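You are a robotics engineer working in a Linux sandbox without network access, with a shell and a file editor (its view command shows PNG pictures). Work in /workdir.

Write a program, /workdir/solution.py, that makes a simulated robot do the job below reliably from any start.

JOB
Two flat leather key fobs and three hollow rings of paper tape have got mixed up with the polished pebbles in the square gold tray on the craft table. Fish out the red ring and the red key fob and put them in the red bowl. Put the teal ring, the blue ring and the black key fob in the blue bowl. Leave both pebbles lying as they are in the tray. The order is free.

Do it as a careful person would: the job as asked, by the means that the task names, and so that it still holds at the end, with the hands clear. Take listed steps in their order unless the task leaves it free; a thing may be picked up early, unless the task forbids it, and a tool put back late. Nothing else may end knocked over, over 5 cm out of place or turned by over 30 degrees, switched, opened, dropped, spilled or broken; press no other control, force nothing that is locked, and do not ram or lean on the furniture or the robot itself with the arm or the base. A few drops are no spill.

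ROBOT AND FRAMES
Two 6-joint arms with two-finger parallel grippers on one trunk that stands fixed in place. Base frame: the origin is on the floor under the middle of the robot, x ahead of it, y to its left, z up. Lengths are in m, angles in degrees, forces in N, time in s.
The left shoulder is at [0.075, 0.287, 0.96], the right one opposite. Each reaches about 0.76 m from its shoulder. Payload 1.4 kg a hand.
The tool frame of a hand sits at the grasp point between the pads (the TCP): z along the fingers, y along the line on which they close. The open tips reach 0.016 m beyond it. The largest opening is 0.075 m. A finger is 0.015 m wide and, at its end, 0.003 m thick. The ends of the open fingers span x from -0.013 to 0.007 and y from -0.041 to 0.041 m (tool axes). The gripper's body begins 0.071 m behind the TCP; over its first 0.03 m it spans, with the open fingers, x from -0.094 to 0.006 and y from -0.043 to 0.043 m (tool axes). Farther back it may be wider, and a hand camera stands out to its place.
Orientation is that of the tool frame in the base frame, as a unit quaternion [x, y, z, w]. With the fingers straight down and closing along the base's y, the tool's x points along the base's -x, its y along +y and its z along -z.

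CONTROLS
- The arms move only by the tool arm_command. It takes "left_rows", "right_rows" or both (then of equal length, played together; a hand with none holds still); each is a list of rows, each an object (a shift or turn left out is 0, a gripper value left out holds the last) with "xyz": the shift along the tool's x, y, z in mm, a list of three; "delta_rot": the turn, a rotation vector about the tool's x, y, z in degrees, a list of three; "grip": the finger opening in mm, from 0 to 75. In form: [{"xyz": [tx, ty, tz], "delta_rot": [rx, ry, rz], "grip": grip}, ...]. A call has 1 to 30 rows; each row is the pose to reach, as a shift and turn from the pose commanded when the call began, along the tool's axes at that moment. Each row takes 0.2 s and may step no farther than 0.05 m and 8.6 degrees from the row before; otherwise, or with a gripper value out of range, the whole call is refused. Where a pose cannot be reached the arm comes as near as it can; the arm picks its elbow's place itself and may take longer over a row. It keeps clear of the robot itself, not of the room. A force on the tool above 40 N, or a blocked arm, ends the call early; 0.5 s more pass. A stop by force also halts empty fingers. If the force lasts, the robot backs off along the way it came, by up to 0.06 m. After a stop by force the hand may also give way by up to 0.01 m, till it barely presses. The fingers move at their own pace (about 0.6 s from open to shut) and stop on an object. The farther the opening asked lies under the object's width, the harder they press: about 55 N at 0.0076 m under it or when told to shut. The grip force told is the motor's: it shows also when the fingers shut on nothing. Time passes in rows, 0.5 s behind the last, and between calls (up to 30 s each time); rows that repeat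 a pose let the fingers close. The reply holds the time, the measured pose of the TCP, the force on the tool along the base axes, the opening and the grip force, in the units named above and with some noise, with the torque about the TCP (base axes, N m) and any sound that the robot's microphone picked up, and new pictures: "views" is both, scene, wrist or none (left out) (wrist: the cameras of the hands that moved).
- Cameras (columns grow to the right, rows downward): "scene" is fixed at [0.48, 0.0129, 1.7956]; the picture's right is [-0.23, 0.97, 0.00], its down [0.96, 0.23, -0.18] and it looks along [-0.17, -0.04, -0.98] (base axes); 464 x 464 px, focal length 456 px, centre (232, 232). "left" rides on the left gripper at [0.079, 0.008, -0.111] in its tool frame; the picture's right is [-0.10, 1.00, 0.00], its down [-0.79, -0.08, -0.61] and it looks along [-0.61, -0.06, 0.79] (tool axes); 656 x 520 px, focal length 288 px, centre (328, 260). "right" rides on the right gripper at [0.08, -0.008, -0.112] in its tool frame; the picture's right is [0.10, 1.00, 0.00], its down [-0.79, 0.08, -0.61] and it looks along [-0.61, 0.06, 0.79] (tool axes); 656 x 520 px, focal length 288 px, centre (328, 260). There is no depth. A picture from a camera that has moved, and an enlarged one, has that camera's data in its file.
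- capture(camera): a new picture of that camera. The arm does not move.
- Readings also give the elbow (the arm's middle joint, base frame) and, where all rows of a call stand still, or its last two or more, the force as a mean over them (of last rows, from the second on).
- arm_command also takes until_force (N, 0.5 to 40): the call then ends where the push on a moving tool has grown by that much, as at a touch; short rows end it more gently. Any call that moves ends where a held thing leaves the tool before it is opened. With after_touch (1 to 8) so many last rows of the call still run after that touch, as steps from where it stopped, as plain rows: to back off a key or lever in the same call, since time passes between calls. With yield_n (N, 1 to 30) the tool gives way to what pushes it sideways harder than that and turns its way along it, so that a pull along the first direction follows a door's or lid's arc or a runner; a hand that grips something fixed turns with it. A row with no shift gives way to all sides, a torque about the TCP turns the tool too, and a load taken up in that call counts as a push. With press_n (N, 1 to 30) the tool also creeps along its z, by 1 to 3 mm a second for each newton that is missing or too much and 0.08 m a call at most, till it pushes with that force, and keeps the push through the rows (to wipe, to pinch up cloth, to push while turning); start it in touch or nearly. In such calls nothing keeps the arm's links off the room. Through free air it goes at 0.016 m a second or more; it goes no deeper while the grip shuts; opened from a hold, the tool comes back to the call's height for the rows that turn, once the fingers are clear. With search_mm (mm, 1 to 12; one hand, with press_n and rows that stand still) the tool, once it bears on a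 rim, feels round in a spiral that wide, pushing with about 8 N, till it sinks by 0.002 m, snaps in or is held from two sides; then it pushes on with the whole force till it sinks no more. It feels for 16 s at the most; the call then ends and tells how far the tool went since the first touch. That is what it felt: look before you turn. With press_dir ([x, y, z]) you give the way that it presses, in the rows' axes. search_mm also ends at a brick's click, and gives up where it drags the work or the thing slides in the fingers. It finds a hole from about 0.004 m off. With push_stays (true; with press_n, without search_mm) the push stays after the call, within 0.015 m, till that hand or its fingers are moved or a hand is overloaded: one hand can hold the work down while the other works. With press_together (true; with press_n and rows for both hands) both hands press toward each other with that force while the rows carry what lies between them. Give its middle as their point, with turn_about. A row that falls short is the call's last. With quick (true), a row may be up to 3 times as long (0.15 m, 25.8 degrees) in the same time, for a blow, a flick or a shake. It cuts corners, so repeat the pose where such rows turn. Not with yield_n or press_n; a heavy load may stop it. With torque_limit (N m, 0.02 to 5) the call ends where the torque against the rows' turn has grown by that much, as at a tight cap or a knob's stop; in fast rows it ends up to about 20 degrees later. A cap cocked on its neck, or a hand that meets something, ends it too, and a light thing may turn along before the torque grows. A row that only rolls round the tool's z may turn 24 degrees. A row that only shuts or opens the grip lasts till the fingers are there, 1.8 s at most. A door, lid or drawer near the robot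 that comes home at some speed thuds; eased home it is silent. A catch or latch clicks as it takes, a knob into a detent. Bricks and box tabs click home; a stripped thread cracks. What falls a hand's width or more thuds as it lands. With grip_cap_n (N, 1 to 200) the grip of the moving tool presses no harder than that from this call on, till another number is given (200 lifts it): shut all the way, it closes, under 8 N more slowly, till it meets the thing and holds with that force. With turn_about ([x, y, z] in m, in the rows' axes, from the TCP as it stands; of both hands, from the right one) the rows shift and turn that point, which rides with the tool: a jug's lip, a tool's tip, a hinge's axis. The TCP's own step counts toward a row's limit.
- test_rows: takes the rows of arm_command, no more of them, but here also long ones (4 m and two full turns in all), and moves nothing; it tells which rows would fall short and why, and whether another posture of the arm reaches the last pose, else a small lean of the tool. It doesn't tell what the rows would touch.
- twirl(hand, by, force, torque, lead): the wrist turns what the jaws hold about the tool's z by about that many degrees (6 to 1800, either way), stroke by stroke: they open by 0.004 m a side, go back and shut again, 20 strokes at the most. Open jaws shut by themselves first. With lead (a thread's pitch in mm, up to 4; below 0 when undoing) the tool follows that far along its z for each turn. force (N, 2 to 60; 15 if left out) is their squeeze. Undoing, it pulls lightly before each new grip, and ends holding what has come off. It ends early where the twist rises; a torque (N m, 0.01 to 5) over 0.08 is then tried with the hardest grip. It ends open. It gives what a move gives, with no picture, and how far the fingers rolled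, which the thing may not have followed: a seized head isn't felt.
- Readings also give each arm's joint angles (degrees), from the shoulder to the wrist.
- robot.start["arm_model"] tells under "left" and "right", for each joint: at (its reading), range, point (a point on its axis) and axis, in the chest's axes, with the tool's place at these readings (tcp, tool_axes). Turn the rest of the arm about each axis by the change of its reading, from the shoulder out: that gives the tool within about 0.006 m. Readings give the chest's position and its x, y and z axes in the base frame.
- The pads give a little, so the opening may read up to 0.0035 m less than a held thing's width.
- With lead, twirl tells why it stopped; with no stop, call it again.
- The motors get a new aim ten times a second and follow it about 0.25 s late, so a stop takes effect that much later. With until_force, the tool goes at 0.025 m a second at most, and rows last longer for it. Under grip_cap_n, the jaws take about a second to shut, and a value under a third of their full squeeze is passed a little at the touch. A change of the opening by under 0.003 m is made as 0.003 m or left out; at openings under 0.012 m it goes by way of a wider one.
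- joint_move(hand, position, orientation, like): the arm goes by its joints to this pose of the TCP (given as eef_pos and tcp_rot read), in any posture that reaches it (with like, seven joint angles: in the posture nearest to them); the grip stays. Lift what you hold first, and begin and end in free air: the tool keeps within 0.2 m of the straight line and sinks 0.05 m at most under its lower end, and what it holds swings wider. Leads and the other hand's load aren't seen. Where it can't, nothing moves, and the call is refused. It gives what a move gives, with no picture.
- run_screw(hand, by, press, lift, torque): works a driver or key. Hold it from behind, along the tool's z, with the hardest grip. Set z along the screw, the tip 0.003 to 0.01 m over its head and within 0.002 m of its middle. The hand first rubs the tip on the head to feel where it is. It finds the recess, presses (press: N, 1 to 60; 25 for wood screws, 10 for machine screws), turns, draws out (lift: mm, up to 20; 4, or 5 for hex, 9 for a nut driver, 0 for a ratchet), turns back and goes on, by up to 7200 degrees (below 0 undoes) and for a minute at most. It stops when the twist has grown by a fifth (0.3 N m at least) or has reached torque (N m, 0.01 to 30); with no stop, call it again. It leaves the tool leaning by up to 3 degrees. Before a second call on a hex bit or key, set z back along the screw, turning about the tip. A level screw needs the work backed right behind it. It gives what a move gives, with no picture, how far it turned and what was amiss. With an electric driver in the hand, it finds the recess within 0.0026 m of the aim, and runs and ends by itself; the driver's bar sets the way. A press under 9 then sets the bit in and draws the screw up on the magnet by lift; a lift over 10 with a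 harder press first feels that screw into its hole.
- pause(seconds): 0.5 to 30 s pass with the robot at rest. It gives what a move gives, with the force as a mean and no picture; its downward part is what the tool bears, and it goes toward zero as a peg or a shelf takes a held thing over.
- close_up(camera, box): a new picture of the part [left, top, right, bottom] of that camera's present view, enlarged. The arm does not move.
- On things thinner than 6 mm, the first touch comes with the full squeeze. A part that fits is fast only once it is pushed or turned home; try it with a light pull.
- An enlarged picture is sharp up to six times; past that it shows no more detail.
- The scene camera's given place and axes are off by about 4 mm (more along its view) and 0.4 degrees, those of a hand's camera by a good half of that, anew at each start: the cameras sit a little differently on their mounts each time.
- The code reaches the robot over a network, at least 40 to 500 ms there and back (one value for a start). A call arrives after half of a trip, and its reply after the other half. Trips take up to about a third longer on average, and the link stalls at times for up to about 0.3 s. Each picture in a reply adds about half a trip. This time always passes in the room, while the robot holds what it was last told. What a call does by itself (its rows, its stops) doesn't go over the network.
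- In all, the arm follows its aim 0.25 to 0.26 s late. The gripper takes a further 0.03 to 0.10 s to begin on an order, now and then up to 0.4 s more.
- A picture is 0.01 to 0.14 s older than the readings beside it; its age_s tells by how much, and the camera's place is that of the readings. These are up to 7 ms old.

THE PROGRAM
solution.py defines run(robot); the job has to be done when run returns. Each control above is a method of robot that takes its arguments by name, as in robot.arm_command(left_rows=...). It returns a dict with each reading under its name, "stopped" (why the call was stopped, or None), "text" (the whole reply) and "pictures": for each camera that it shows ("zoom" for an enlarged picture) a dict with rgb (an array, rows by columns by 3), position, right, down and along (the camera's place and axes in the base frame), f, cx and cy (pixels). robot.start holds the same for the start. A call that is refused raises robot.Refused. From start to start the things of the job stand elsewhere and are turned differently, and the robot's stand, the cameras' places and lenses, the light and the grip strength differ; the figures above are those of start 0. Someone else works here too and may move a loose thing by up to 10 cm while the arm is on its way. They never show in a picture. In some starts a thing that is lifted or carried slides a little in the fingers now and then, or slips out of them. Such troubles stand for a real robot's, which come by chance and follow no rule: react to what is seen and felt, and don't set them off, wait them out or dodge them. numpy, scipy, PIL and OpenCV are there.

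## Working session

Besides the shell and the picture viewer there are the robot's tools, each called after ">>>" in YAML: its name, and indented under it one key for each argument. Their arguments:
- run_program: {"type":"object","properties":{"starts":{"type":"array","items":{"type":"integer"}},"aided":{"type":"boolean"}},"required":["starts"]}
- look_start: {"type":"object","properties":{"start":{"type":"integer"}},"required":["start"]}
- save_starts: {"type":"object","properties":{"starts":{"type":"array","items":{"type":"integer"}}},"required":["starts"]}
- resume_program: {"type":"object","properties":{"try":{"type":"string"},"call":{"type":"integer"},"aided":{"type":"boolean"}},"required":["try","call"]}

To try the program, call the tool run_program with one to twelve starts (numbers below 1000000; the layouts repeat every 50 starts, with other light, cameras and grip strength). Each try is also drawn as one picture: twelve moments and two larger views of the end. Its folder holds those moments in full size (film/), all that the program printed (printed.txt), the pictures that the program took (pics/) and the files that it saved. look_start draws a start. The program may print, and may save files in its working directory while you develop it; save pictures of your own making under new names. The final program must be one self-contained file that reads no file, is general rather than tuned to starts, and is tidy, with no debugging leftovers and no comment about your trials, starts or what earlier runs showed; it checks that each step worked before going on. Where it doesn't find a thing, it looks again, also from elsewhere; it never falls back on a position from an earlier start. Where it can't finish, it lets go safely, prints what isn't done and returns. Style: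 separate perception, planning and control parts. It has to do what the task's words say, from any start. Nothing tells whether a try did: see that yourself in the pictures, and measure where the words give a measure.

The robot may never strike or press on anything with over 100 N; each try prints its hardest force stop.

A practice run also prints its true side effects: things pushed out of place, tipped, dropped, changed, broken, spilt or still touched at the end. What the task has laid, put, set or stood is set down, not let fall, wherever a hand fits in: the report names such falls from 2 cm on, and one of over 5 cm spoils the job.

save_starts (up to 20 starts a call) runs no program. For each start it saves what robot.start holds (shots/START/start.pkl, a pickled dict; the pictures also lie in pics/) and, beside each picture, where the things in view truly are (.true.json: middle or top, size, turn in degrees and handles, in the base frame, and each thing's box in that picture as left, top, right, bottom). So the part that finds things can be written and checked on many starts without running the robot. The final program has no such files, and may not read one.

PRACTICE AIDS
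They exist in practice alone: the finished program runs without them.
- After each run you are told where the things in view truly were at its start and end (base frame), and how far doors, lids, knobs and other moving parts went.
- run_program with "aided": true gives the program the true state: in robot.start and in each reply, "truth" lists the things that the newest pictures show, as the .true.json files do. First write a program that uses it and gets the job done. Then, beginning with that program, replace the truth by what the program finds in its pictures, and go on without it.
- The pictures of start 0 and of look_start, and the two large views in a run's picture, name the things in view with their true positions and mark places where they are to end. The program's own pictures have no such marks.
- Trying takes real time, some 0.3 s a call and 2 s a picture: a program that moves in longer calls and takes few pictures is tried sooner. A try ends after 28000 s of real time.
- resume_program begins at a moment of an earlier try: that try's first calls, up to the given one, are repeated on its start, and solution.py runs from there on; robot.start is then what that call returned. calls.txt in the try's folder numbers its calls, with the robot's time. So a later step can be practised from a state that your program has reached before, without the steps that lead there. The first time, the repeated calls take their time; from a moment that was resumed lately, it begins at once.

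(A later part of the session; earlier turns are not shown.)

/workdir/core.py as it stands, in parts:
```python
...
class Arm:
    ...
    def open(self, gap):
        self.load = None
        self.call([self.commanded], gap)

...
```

View /workdir/runs/030_start45/film.png

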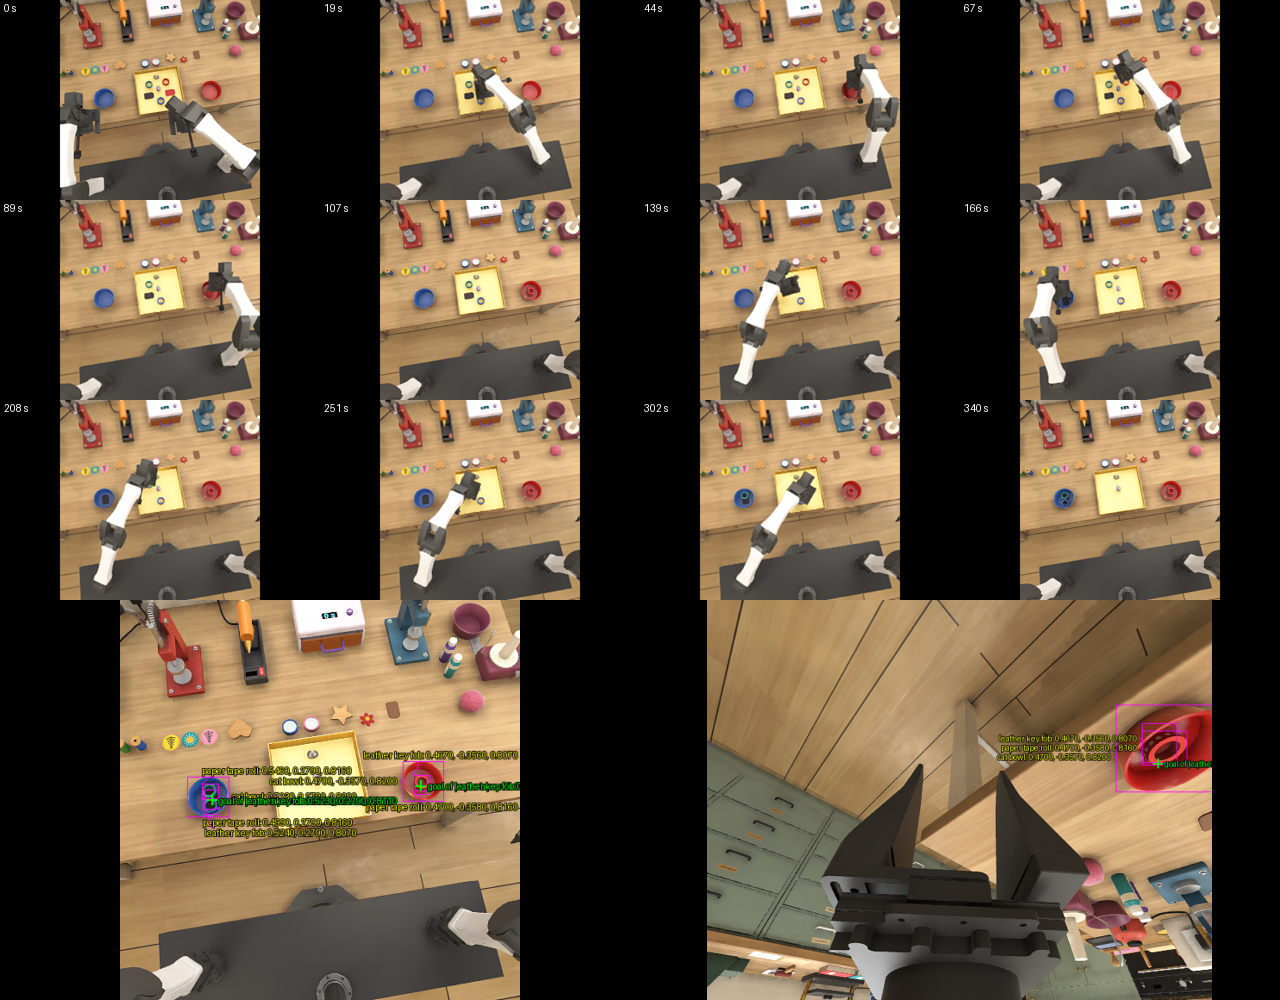

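View /workdir/slips029.png

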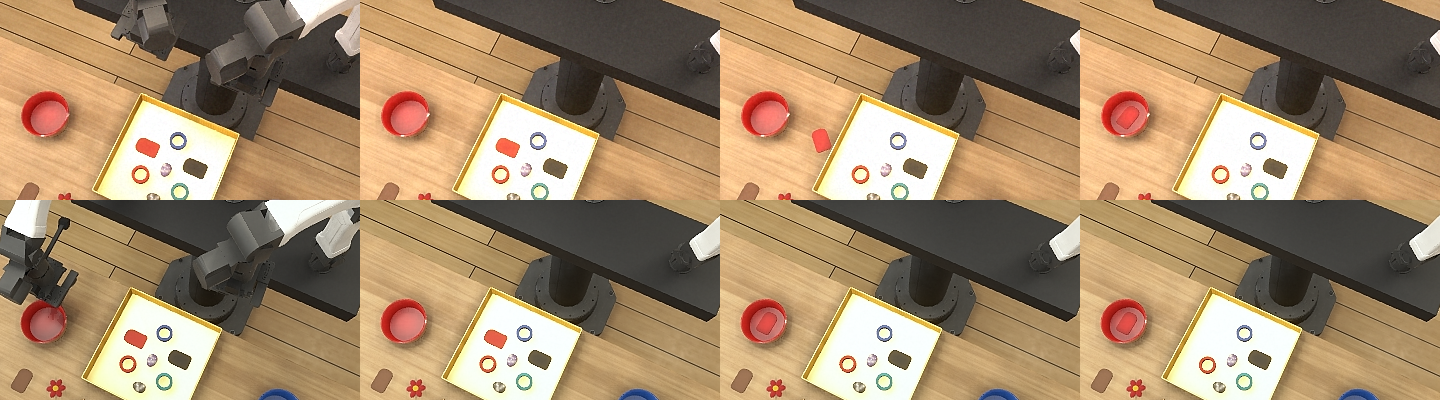

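```bash
cd /workdir; ls runs/030_start45/pics | grep png | tr '\n' ' '; echo; cat runs/030_start45/calls.txt | tr '\n' ';' | cut -c1-6000; cat t43.py
```

```text
000_left.png 000_right.png 000_scene.png 004_scene.png 005_zoom.png 006_zoom.png 007_zoom.png 010_right.png 013_right.png 030_right.png 034_right.png 046_scene.png 047_zoom.png 048_zoom.png 049_zoom.png 052_right.png 057_right.png 068_right.png 074_right.png 086_scene.png 087_zoom.png 088_zoom.png 089_zoom.png 092_left.png 096_left.png 117_scene.png 118_zoom.png 119_zoom.png 120_zoom.png 122_left.png 127_left.png 140_left.png 143_left.png 154_scene.png 155_zoom.png 156_zoom.png 157_zoom.png 160_left.png 164_left.png 168_scene.png 169_zoom.png 170_zoom.png 171_zoom.png 174_left.png 178_left.png 191_left.png 196_left.png 206_scene.png 207_zoom.png 208_zoom.png 209_zoom.png 211_left.png 215_left.png 226_left.png 230_left.png 240_scene.png 241_zoom.png 242_zoom.png 243_zoom.png 
1 2.5 s arm_command;2 5.6 s arm_command;3 5.7 s capture;4 6.3 s close_up;5 6.8 s close_up;6 7.2 s close_up;7 14.4 s arm_command;8 15.2 s arm_command;9 17.4 s arm_command;10 18.6 s arm_command;11 19.4 s arm_command;12 21.1 s arm_command;13 22.6 s arm_command;14 23.6 s arm_command;15 24.9 s arm_command;16 25.9 s arm_command;17 27.0 s arm_command;18 28.0 s arm_command;19 29.1 s arm_command;20 31.8 s arm_command;21 32.8 s arm_command;22 35.2 s arm_command;23 39.1 s arm_command;24 39.9 s arm_command;25 41.4 s arm_command;26 42.4 s arm_command;27 43.6 s arm_command;28 44.5 s arm_command;29 46.1 s arm_command;30 47.3 s arm_command;31 48.4 s arm_command;32 49.4 s arm_command;33 50.5 s arm_command;34 52.3 s arm_command;35 53.3 s arm_command;36 55.7 s arm_command;37 55.9 s capture;38 56.6 s close_up;39 57.0 s close_up;40 57.4 s close_up;41 66.5 s arm_command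;42 67.3 s arm_command;43 71.5 s arm_command;44 72.5 s arm_command;45 73.8 s arm_command;46 74.6 s arm_command;47 76.3 s arm_command;48 77.4 s arm_command;49 78.4 s arm_command;50 80.7 s arm_command;51 81.7 s arm_command;52 83.9 s arm_command;53 85.0 s arm_command;54 88.2 s arm_command;55 89.0 s arm_command;56 90.6 s arm_command;57 91.8 s arm_command;58 92.8 s arm_command;59 93.9 s arm_command;60 94.7 s arm_command;61 96.4 s arm_command;62 97.8 s arm_command;63 98.8 s arm_command;64 99.9 s arm_command;65 101.1 s arm_command;66 102.1 s arm_command;67 104.0 s arm_command;68 106.4 s arm_command;69 106.5 s capture;70 107.2 s close_up;71 107.6 s close_up;72 107.9 s close_up;73 115.8 s arm_command;74 116.6 s arm_command;75 118.6 s arm_command;76 119.7 s arm_command;77 120.9 s arm_command;78 121.8 s arm_command;79 123.4 s arm_command;80 124.9 s arm_command;81 126.3 s arm_command;82 127.4 s arm_command;83 128.6 s arm_command;84 129.7 s arm_command;85 130.7 s arm_command;86 131.7 s arm_command;87 132.8 s arm_command;88 135.5 s arm_command;89 136.5 s arm_command;90 139.1 s arm_command;91 144.1 s arm_command;92 145.2 s arm_command;93 146.2 s arm_command;94 149.2 s arm_command;95 149.4 s capture;96 150.0 s close_up;97 150.4 s close_up;98 150.8 s close_up;99 157.2 s arm_command;100 158.1 s arm_command;101 160.2 s arm_command;102 161.2 s arm_command;103 162.4 s arm_command;104 163.4 s arm_command;105 165.1 s arm_command;106 166.5 s arm_command;107 167.6 s arm_command;108 168.8 s arm_command;109 169.8 s arm_command;110 170.9 s arm_command;111 173.1 s arm_command;112 174.2 s arm_command;113 176.5 s arm_command;114 177.6 s arm_command;115 178.4 s arm_command;116 180.1 s arm_command;117 181.5 s arm_command;118 182.3 s arm_command;119 183.9 s arm_command;120 185.2 s arm_command;121 186.2 s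 arm_command;122 187.3 s arm_command;123 188.3 s arm_command;124 189.3 s arm_command;125 190.4 s arm_command;126 192.4 s arm_command;127 195.5 s arm_command;128 195.6 s capture;129 196.2 s close_up;130 196.6 s close_up;131 197.0 s close_up;132 208.0 s arm_command;133 208.8 s arm_command;134 213.3 s arm_command;135 214.3 s arm_command;136 215.6 s arm_command;137 216.4 s arm_command;138 219.6 s arm_command;139 224.1 s arm_command;140 224.2 s capture;141 224.8 s close_up;142 225.2 s close_up;143 225.6 s close_up;144 238.6 s arm_command;145 239.4 s arm_command;146 246.4 s arm_command;147 247.4 s arm_command;148 248.7 s arm_command;149 249.5 s arm_command;150 251.2 s arm_command;151 252.7 s arm_command;152 253.7 s arm_command;153 254.7 s arm_command;154 255.8 s arm_command;155 257.8 s arm_command;156 258.9 s arm_command;157 261.9 s arm_command;158 262.9 s arm_command;159 266.0 s arm_command;160 266.8 s arm_command;161 268.2 s arm_command;162 269.5 s arm_command;163 270.5 s arm_command;164 271.5 s arm_command;165 272.4 s arm_command;166 274.1 s arm_command;167 275.4 s arm_command;168 276.4 s arm_command;169 277.5 s arm_command;170 278.5 s arm_command;171 280.6 s arm_command;172 281.6 s arm_command;173 284.7 s arm_command;174 284.9 s capture;175 285.5 s close_up;176 285.9 s close_up;177 286.3 s close_up;178 297.4 s arm_command;179 298.2 s arm_command;180 302.4 s arm_command;181 303.7 s arm_command;182 304.5 s arm_command;183 306.2 s arm_command;184 307.5 s arm_command;185 308.7 s arm_command;186 309.7 s arm_command;187 310.8 s arm_command;188 313.5 s arm_command;189 314.5 s arm_command;190 316.9 s arm_command;191 320.6 s arm_command;192 321.4 s arm_command;193 322.9 s arm_command;194 324.1 s arm_command;195 325.2 s arm_command;196 326.0 s arm_command;197 327.6 s arm_command;198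 328.9 s arm_command;199 329.9 s arm_command;200 331.0 s arm_command;201 332.0 s arm_command;202 333.9 s arm_command;203 334.9 s arm_command;204 337.8 s arm_command;205 337.9 s capture;206 338.6 s close_up;207 339.1 s close_up;208 339.5 s close_up;
# all slips and test drops: what, where the hand was, where it was seen next
import glob, re, os, sys, pickle, numpy as np
for d in sorted(glob.glob('/workdir/runs/*')):
    if not os.path.exists(d+'/debug.txt'): continue
    T=open(d+'/debug.txt').read().splitlines(); task=None
    ev=[]
    for i,l in enumerate(T):
        if l.startswith('TASK'): task=re.match(r'TASK (.*) \d+',l).group(1) if re.match(r'TASK (.*) \d+',l) else l[5:]; plan=''
        if l.startswith('    plan'): plan=l[9:]
        if l.startswith('TEST DROP') or (l.startswith('PRINT') and ('left the tool' in l or 'left the fingers' in l)):
            nxt=next((m for m in T[i:] if m.startswith('  '+task)),'')
            bowl=next((m for m in T[i:] if m.startswith('  '+('red' if task.startswith('red') else 'blue')+' bowl')),'')
            try:
                p=np.array(re.search(r'\[(.*?)\]',nxt).group(1).split(),float); b=np.array(re.search(r'\[(.*?)\]',bowl).group(1).split(),float); w=f'{np.linalg.norm((p-b)[:2])*1e3:.0f}mm from bowl'+(' IN' if np.linalg.norm((p-b)[:2])<0.05 else '')
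            except Exception: w='?'
            prev=[m.strip()[:14] for m in T[max(0,i-4):i-1]]
            print(os.path.basename(d),'TEST' if 'TEST' in l else 'real',task,'|',w,nxt.split(']')[-1],'|',re.sub(r'closing.*width','w',plan)[:42],'|',re.sub(r'.*(row \d+).*',r'\1',l)[:10],prev[-1:])
```

```bash
cd /workdir && python3 - <<'E'
from PIL import Image
d='runs/030_start45/pics/'
fs=['092_left.png','096_left.png','117_scene.png','118_zoom.png','119_zoom.png','120_zoom.png','122_left.png','127_left.png']
W=Image.new('RGB',(4*480,2*400))
for k,f in enumerate(fs):
    im=Image.open(d+f).convert('RGB'); im.thumbnail((480,400)); W.paste(im,(480*(k%4),400*(k//4)))
W.save('slip45.png')
E
python3 t43.py | grep real | tail -50
```

```text
006_start5 real red key fob | 138mm from bowl  tilt 0 | right direct True lean 6 w 0.040 gap 0.058 | row 6 ['rise -1.5 lag ']
006_start5 real red key fob | 145mm from bowl  tilt 0 | right direct True lean 6 w 0.060 gap 0.075 | PRINT Setb ['rise 2.3 lag 7']
006_start7 real red key fob | 135mm from bowl  tilt 0 | right direct True lean 6 w 0.040 gap 0.058 | row 8 ['rise -3.7 lag ']
006_start7 real red key fob | 134mm from bowl  tilt 0 | right direct True lean 3 w 0.061 gap 0.075 | row 1 ['down [ 0.7  0.']
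007_start9 real black key fob | 434mm from bowl  tilt 0 | left direct True lean -6 w 0.041 gap 0.059 | PRINT Setb ['rise 76.8 lag ']
009_start11 real red ring | 225mm from bowl  tilt 0 | right direct True lean 27 w 0.044 gap 0.06 | row 6 ['rise 53.0 lag ']
009_start11 real blue ring | 306mm from bowl  tilt 0 | left direct True lean 21 w 0.044 gap 0.062 | row 6 ['rise 53.0 lag ']
009_start12 real red key fob | 188mm from bowl  tilt 73 | right direct True lean 6 w 0.040 gap 0.058 | row 7 ['rise -5.9 lag ']
010_start15 real red key fob | 168mm from bowl  tilt 0 | right direct True lean 30 w 0.060 gap 0.07 | row 4 ['short: stopped']
010_start15 real red key fob | 176mm from bowl  tilt 0 | right direct True lean 30 w 0.060 gap 0.07 | row 1 ['down [ 0.3  0.']
010_start17 real red key fob | 19mm from bowl IN  tilt 0 | right direct True lean 24 w 0.060 gap 0.07 | row 3 ['short: stopped']
011_start17 real red key fob | 1mm from bowl IN  tilt 0 | right direct True lean 6 w 0.040 gap 0.058 | row 6 ['rise 53.7 lag ']
017_start114 real blue ring | 27mm from bowl IN  tilt 0 | left direct True lean 18 w 0.044 gap 0.062 | row 4 ['rise 2.7 lag 7']
017_start65 real red key fob | 84mm from bowl  tilt 0 | right direct True lean 6 w 0.040 gap 0.058 | row 12 ['rise -3.0 lag ']
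017_start65 real red ring | 279mm from bowl  tilt 0 | right direct True lean 24 w 0.044 gap 0.06 | row 6 ['rise 53.0 lag ']
017_start65 real black key fob | 14mm from bowl IN  tilt 0 | left direct True lean 6 w 0.040 gap 0.058  | row 16 ['rise -2.7 lag ']
017_start65 real teal ring | 391mm from bowl  tilt 0 | left direct True lean 24 w 0.044 gap 0.062 | row 2 ['down [ 0.9 -0.']
019_start53 real red key fob | 9mm from bowl IN  tilt 0 | right direct True lean 18 w 0.040 gap 0.05 | row 7 ['rise 67.0 lag ']
019_start53 real red key fob | 10mm from bowl IN  tilt 0 | right direct True lean 18 w 0.040 gap 0.05 | row 7 ['rise 67.1 lag ']
019_start53 real teal ring | 85mm from bowl  tilt 0 | left direct True lean 27 w 0.044 gap 0.062 | row 6 ['rise -4.2 lag ']
023_start70 real black key fob | 202mm from bowl  tilt 0 | left direct True lean 9 w 0.040 gap 0.058  | row 4 ['rise -12.8 lag']
023_start70 real blue ring | 308mm from bowl  tilt 0 | left direct True lean 15 w 0.044 gap 0.062 | row 7 ['rise 67.3 lag ']
024_start74 real blue ring | 24mm from bowl IN  tilt 0 | left direct True lean 12 w 0.044 gap 0.062 | row 4 ['down [ -2.2   ']
025_start103 real red ring | 198mm from bowl  tilt 0 | right direct True lean 18 w 0.044 gap 0.06 | row 7 ['rise 67.4 lag ']
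025_start103 real red ring | 199mm from bowl  tilt 0 | right direct True lean 18 w 0.044 gap 0.06 | row 7 ['rise 68.3 lag ']
025_start103 real black key fob | 2mm from bowl IN  tilt 0 | left direct True lean 6 w 0.040 gap 0.058  | row 3 ['miss [ -0.2   ']
025_start105 real red key fob | 1mm from bowl IN  tilt 0 | right direct True lean 6 w 0.040 gap 0.058 | row 3 ['down [  0.5   ']
025_start107 real red ring | 250mm from bowl  tilt 0 | right direct True lean 24 w 0.044 gap 0.06 | row 7 ['rise 66.8 lag ']
025_start109 real red key fob | 112mm from bowl  tilt 0 | right direct True lean 6 w 0.040 gap 0.058 | row 9 ['rise -4.8 lag ']
025_start109 real teal ring | 222mm from bowl  tilt 0 | left direct True lean 24 w 0.044 gap 0.062 | row 7 ['rise 67.7 lag ']
025_start110 real red key fob | 88mm from bowl  tilt 68 | right direct True lean 6 w 0.040 gap 0.058 | row 9 ['rise -6.0 lag ']
027_start169 real red key fob | 238mm from bowl  tilt 0 | right direct True lean 24 w 0.040 gap 0.05 | row 4 ['rise -11.8 lag']
027_start207 real black key fob | 196mm from bowl  tilt 0 | right direct False lean 30 w 0.040 gap 0.0 | row 9 ['rise -9.7 lag ']
027_start207 real black key fob | 19mm from bowl IN  tilt 0 | left direct True lean -6 w 0.040 gap 0.058 | row 4 ['rise -0.9 lag ']
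028_start112 real red key fob | 213mm from bowl  tilt 0 | right direct True lean 9 w 0.040 gap 0.058 | row 6 ['rise 68.4 lag ']
028_start116 real black key fob | 98mm from bowl  tilt 0 | left direct True lean 12 w 0.040 gap 0.058 | row 11 ['rise -9.5 lag ']
028_start122 real blue ring | 274mm from bowl  tilt 0 | left direct True lean 15 w 0.044 gap 0.062 | row 7 ['rise 67.0 lag ']
028_start123 real red key fob | 159mm from bowl  tilt 0 | right direct True lean 24 w 0.040 gap 0.05 | row 7 ['rise -9.4 lag ']
028_start124 real red key fob | 132mm from bowl  tilt 0 | right direct True lean 6 w 0.040 gap 0.058 | row 6 ['rise -7.7 lag ']
```

View /workdir/slip45.png

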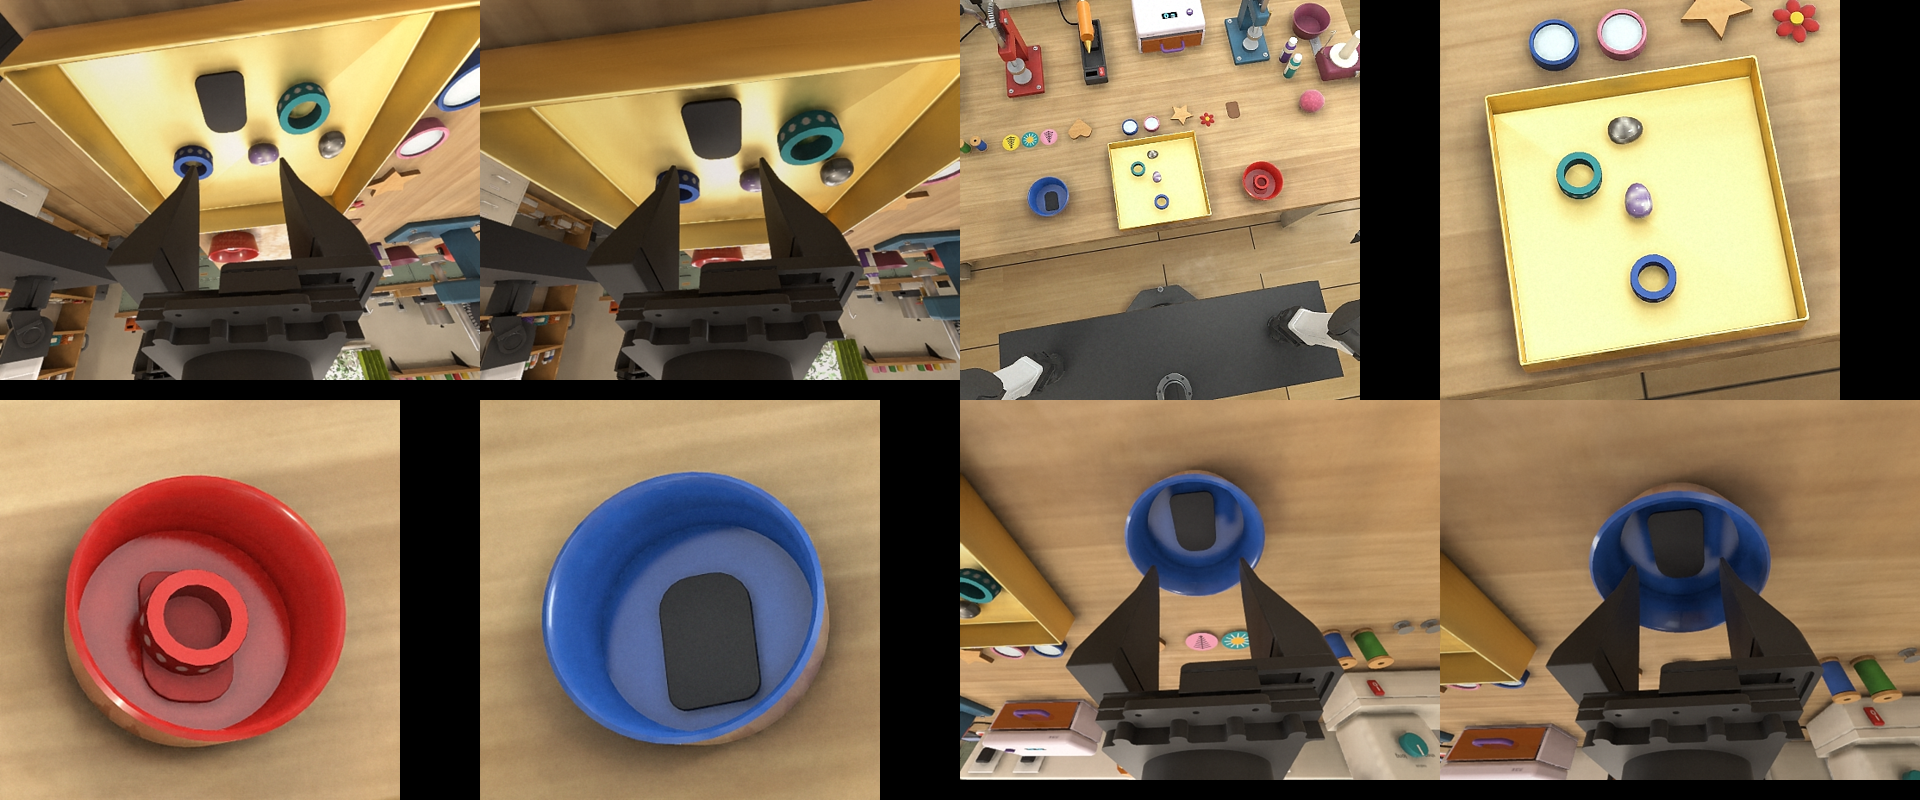

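```bash
cd /workdir && md5sum solution.py runs/029_start26/solution.py runs/030_start49/solution.py && python3 - <<'E'
import glob, json, numpy as np, cv2
from PIL import Image, ImageDraw
runs=sorted(glob.glob('runs/029_start*'))+sorted(glob.glob('runs/030_start*'))
W=Image.new('RGB',(6*320,4*200),'black')
for k,d in enumerate(runs):
    sc=sorted(glob.glob(d+'/pics/*_scene.png')); zs=sorted(glob.glob(d+'/pics/*_zoom.png'))
    first=zs[0]; last=[z for z in zs if z>sc[-1]][0]
    for j,f in enumerate((first,last)):
        im=Image.open(f).convert('RGB'); w,h=im.size
        im=im.crop((int(w*.2),int(h*.2),int(w*.8),int(h*.8))).resize((158,158),Image.LANCZOS)
        W.paste(im,(320*(k%6)+158*j,200*(k//6)+20))
    ImageDraw.Draw(W).text((320*(k%6)+4,200*(k//6)+4),d.split('_')[1]+'  first | last',fill='white')
W.save('pebbles_final.png')
E
```

```text
88dd6625120c66dff83d13ba9fb57a33  solution.py
88dd6625120c66dff83d13ba9fb57a33  runs/029_start26/solution.py
88dd6625120c66dff83d13ba9fb57a33  runs/030_start49/solution.py
```

View /workdir/pebbles_final.png

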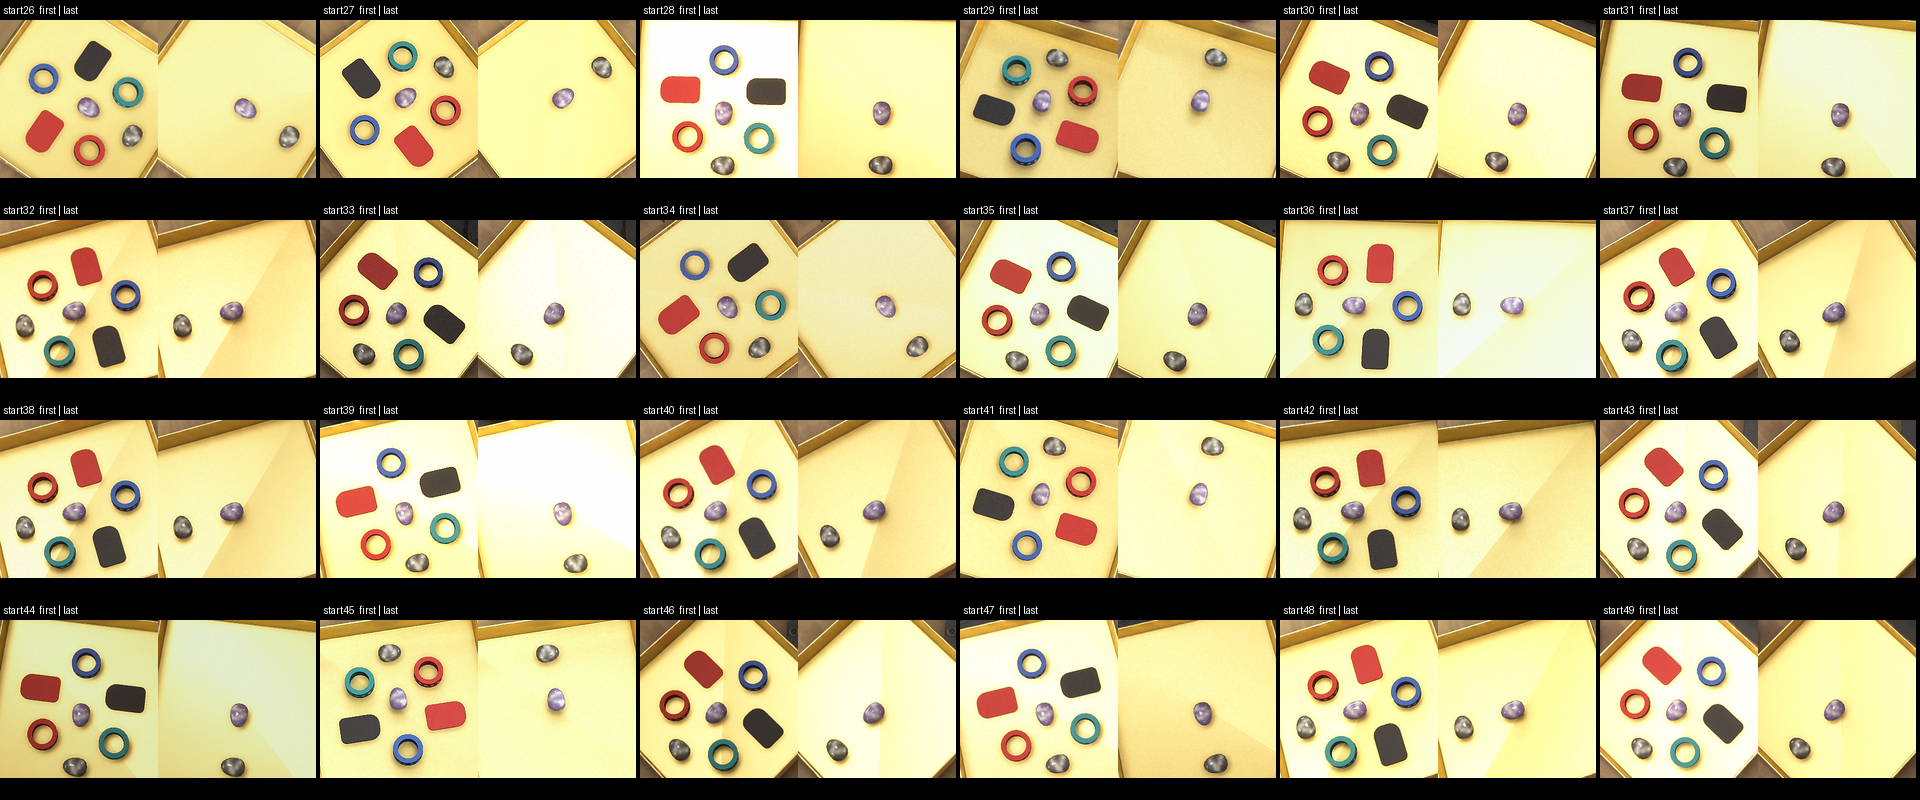

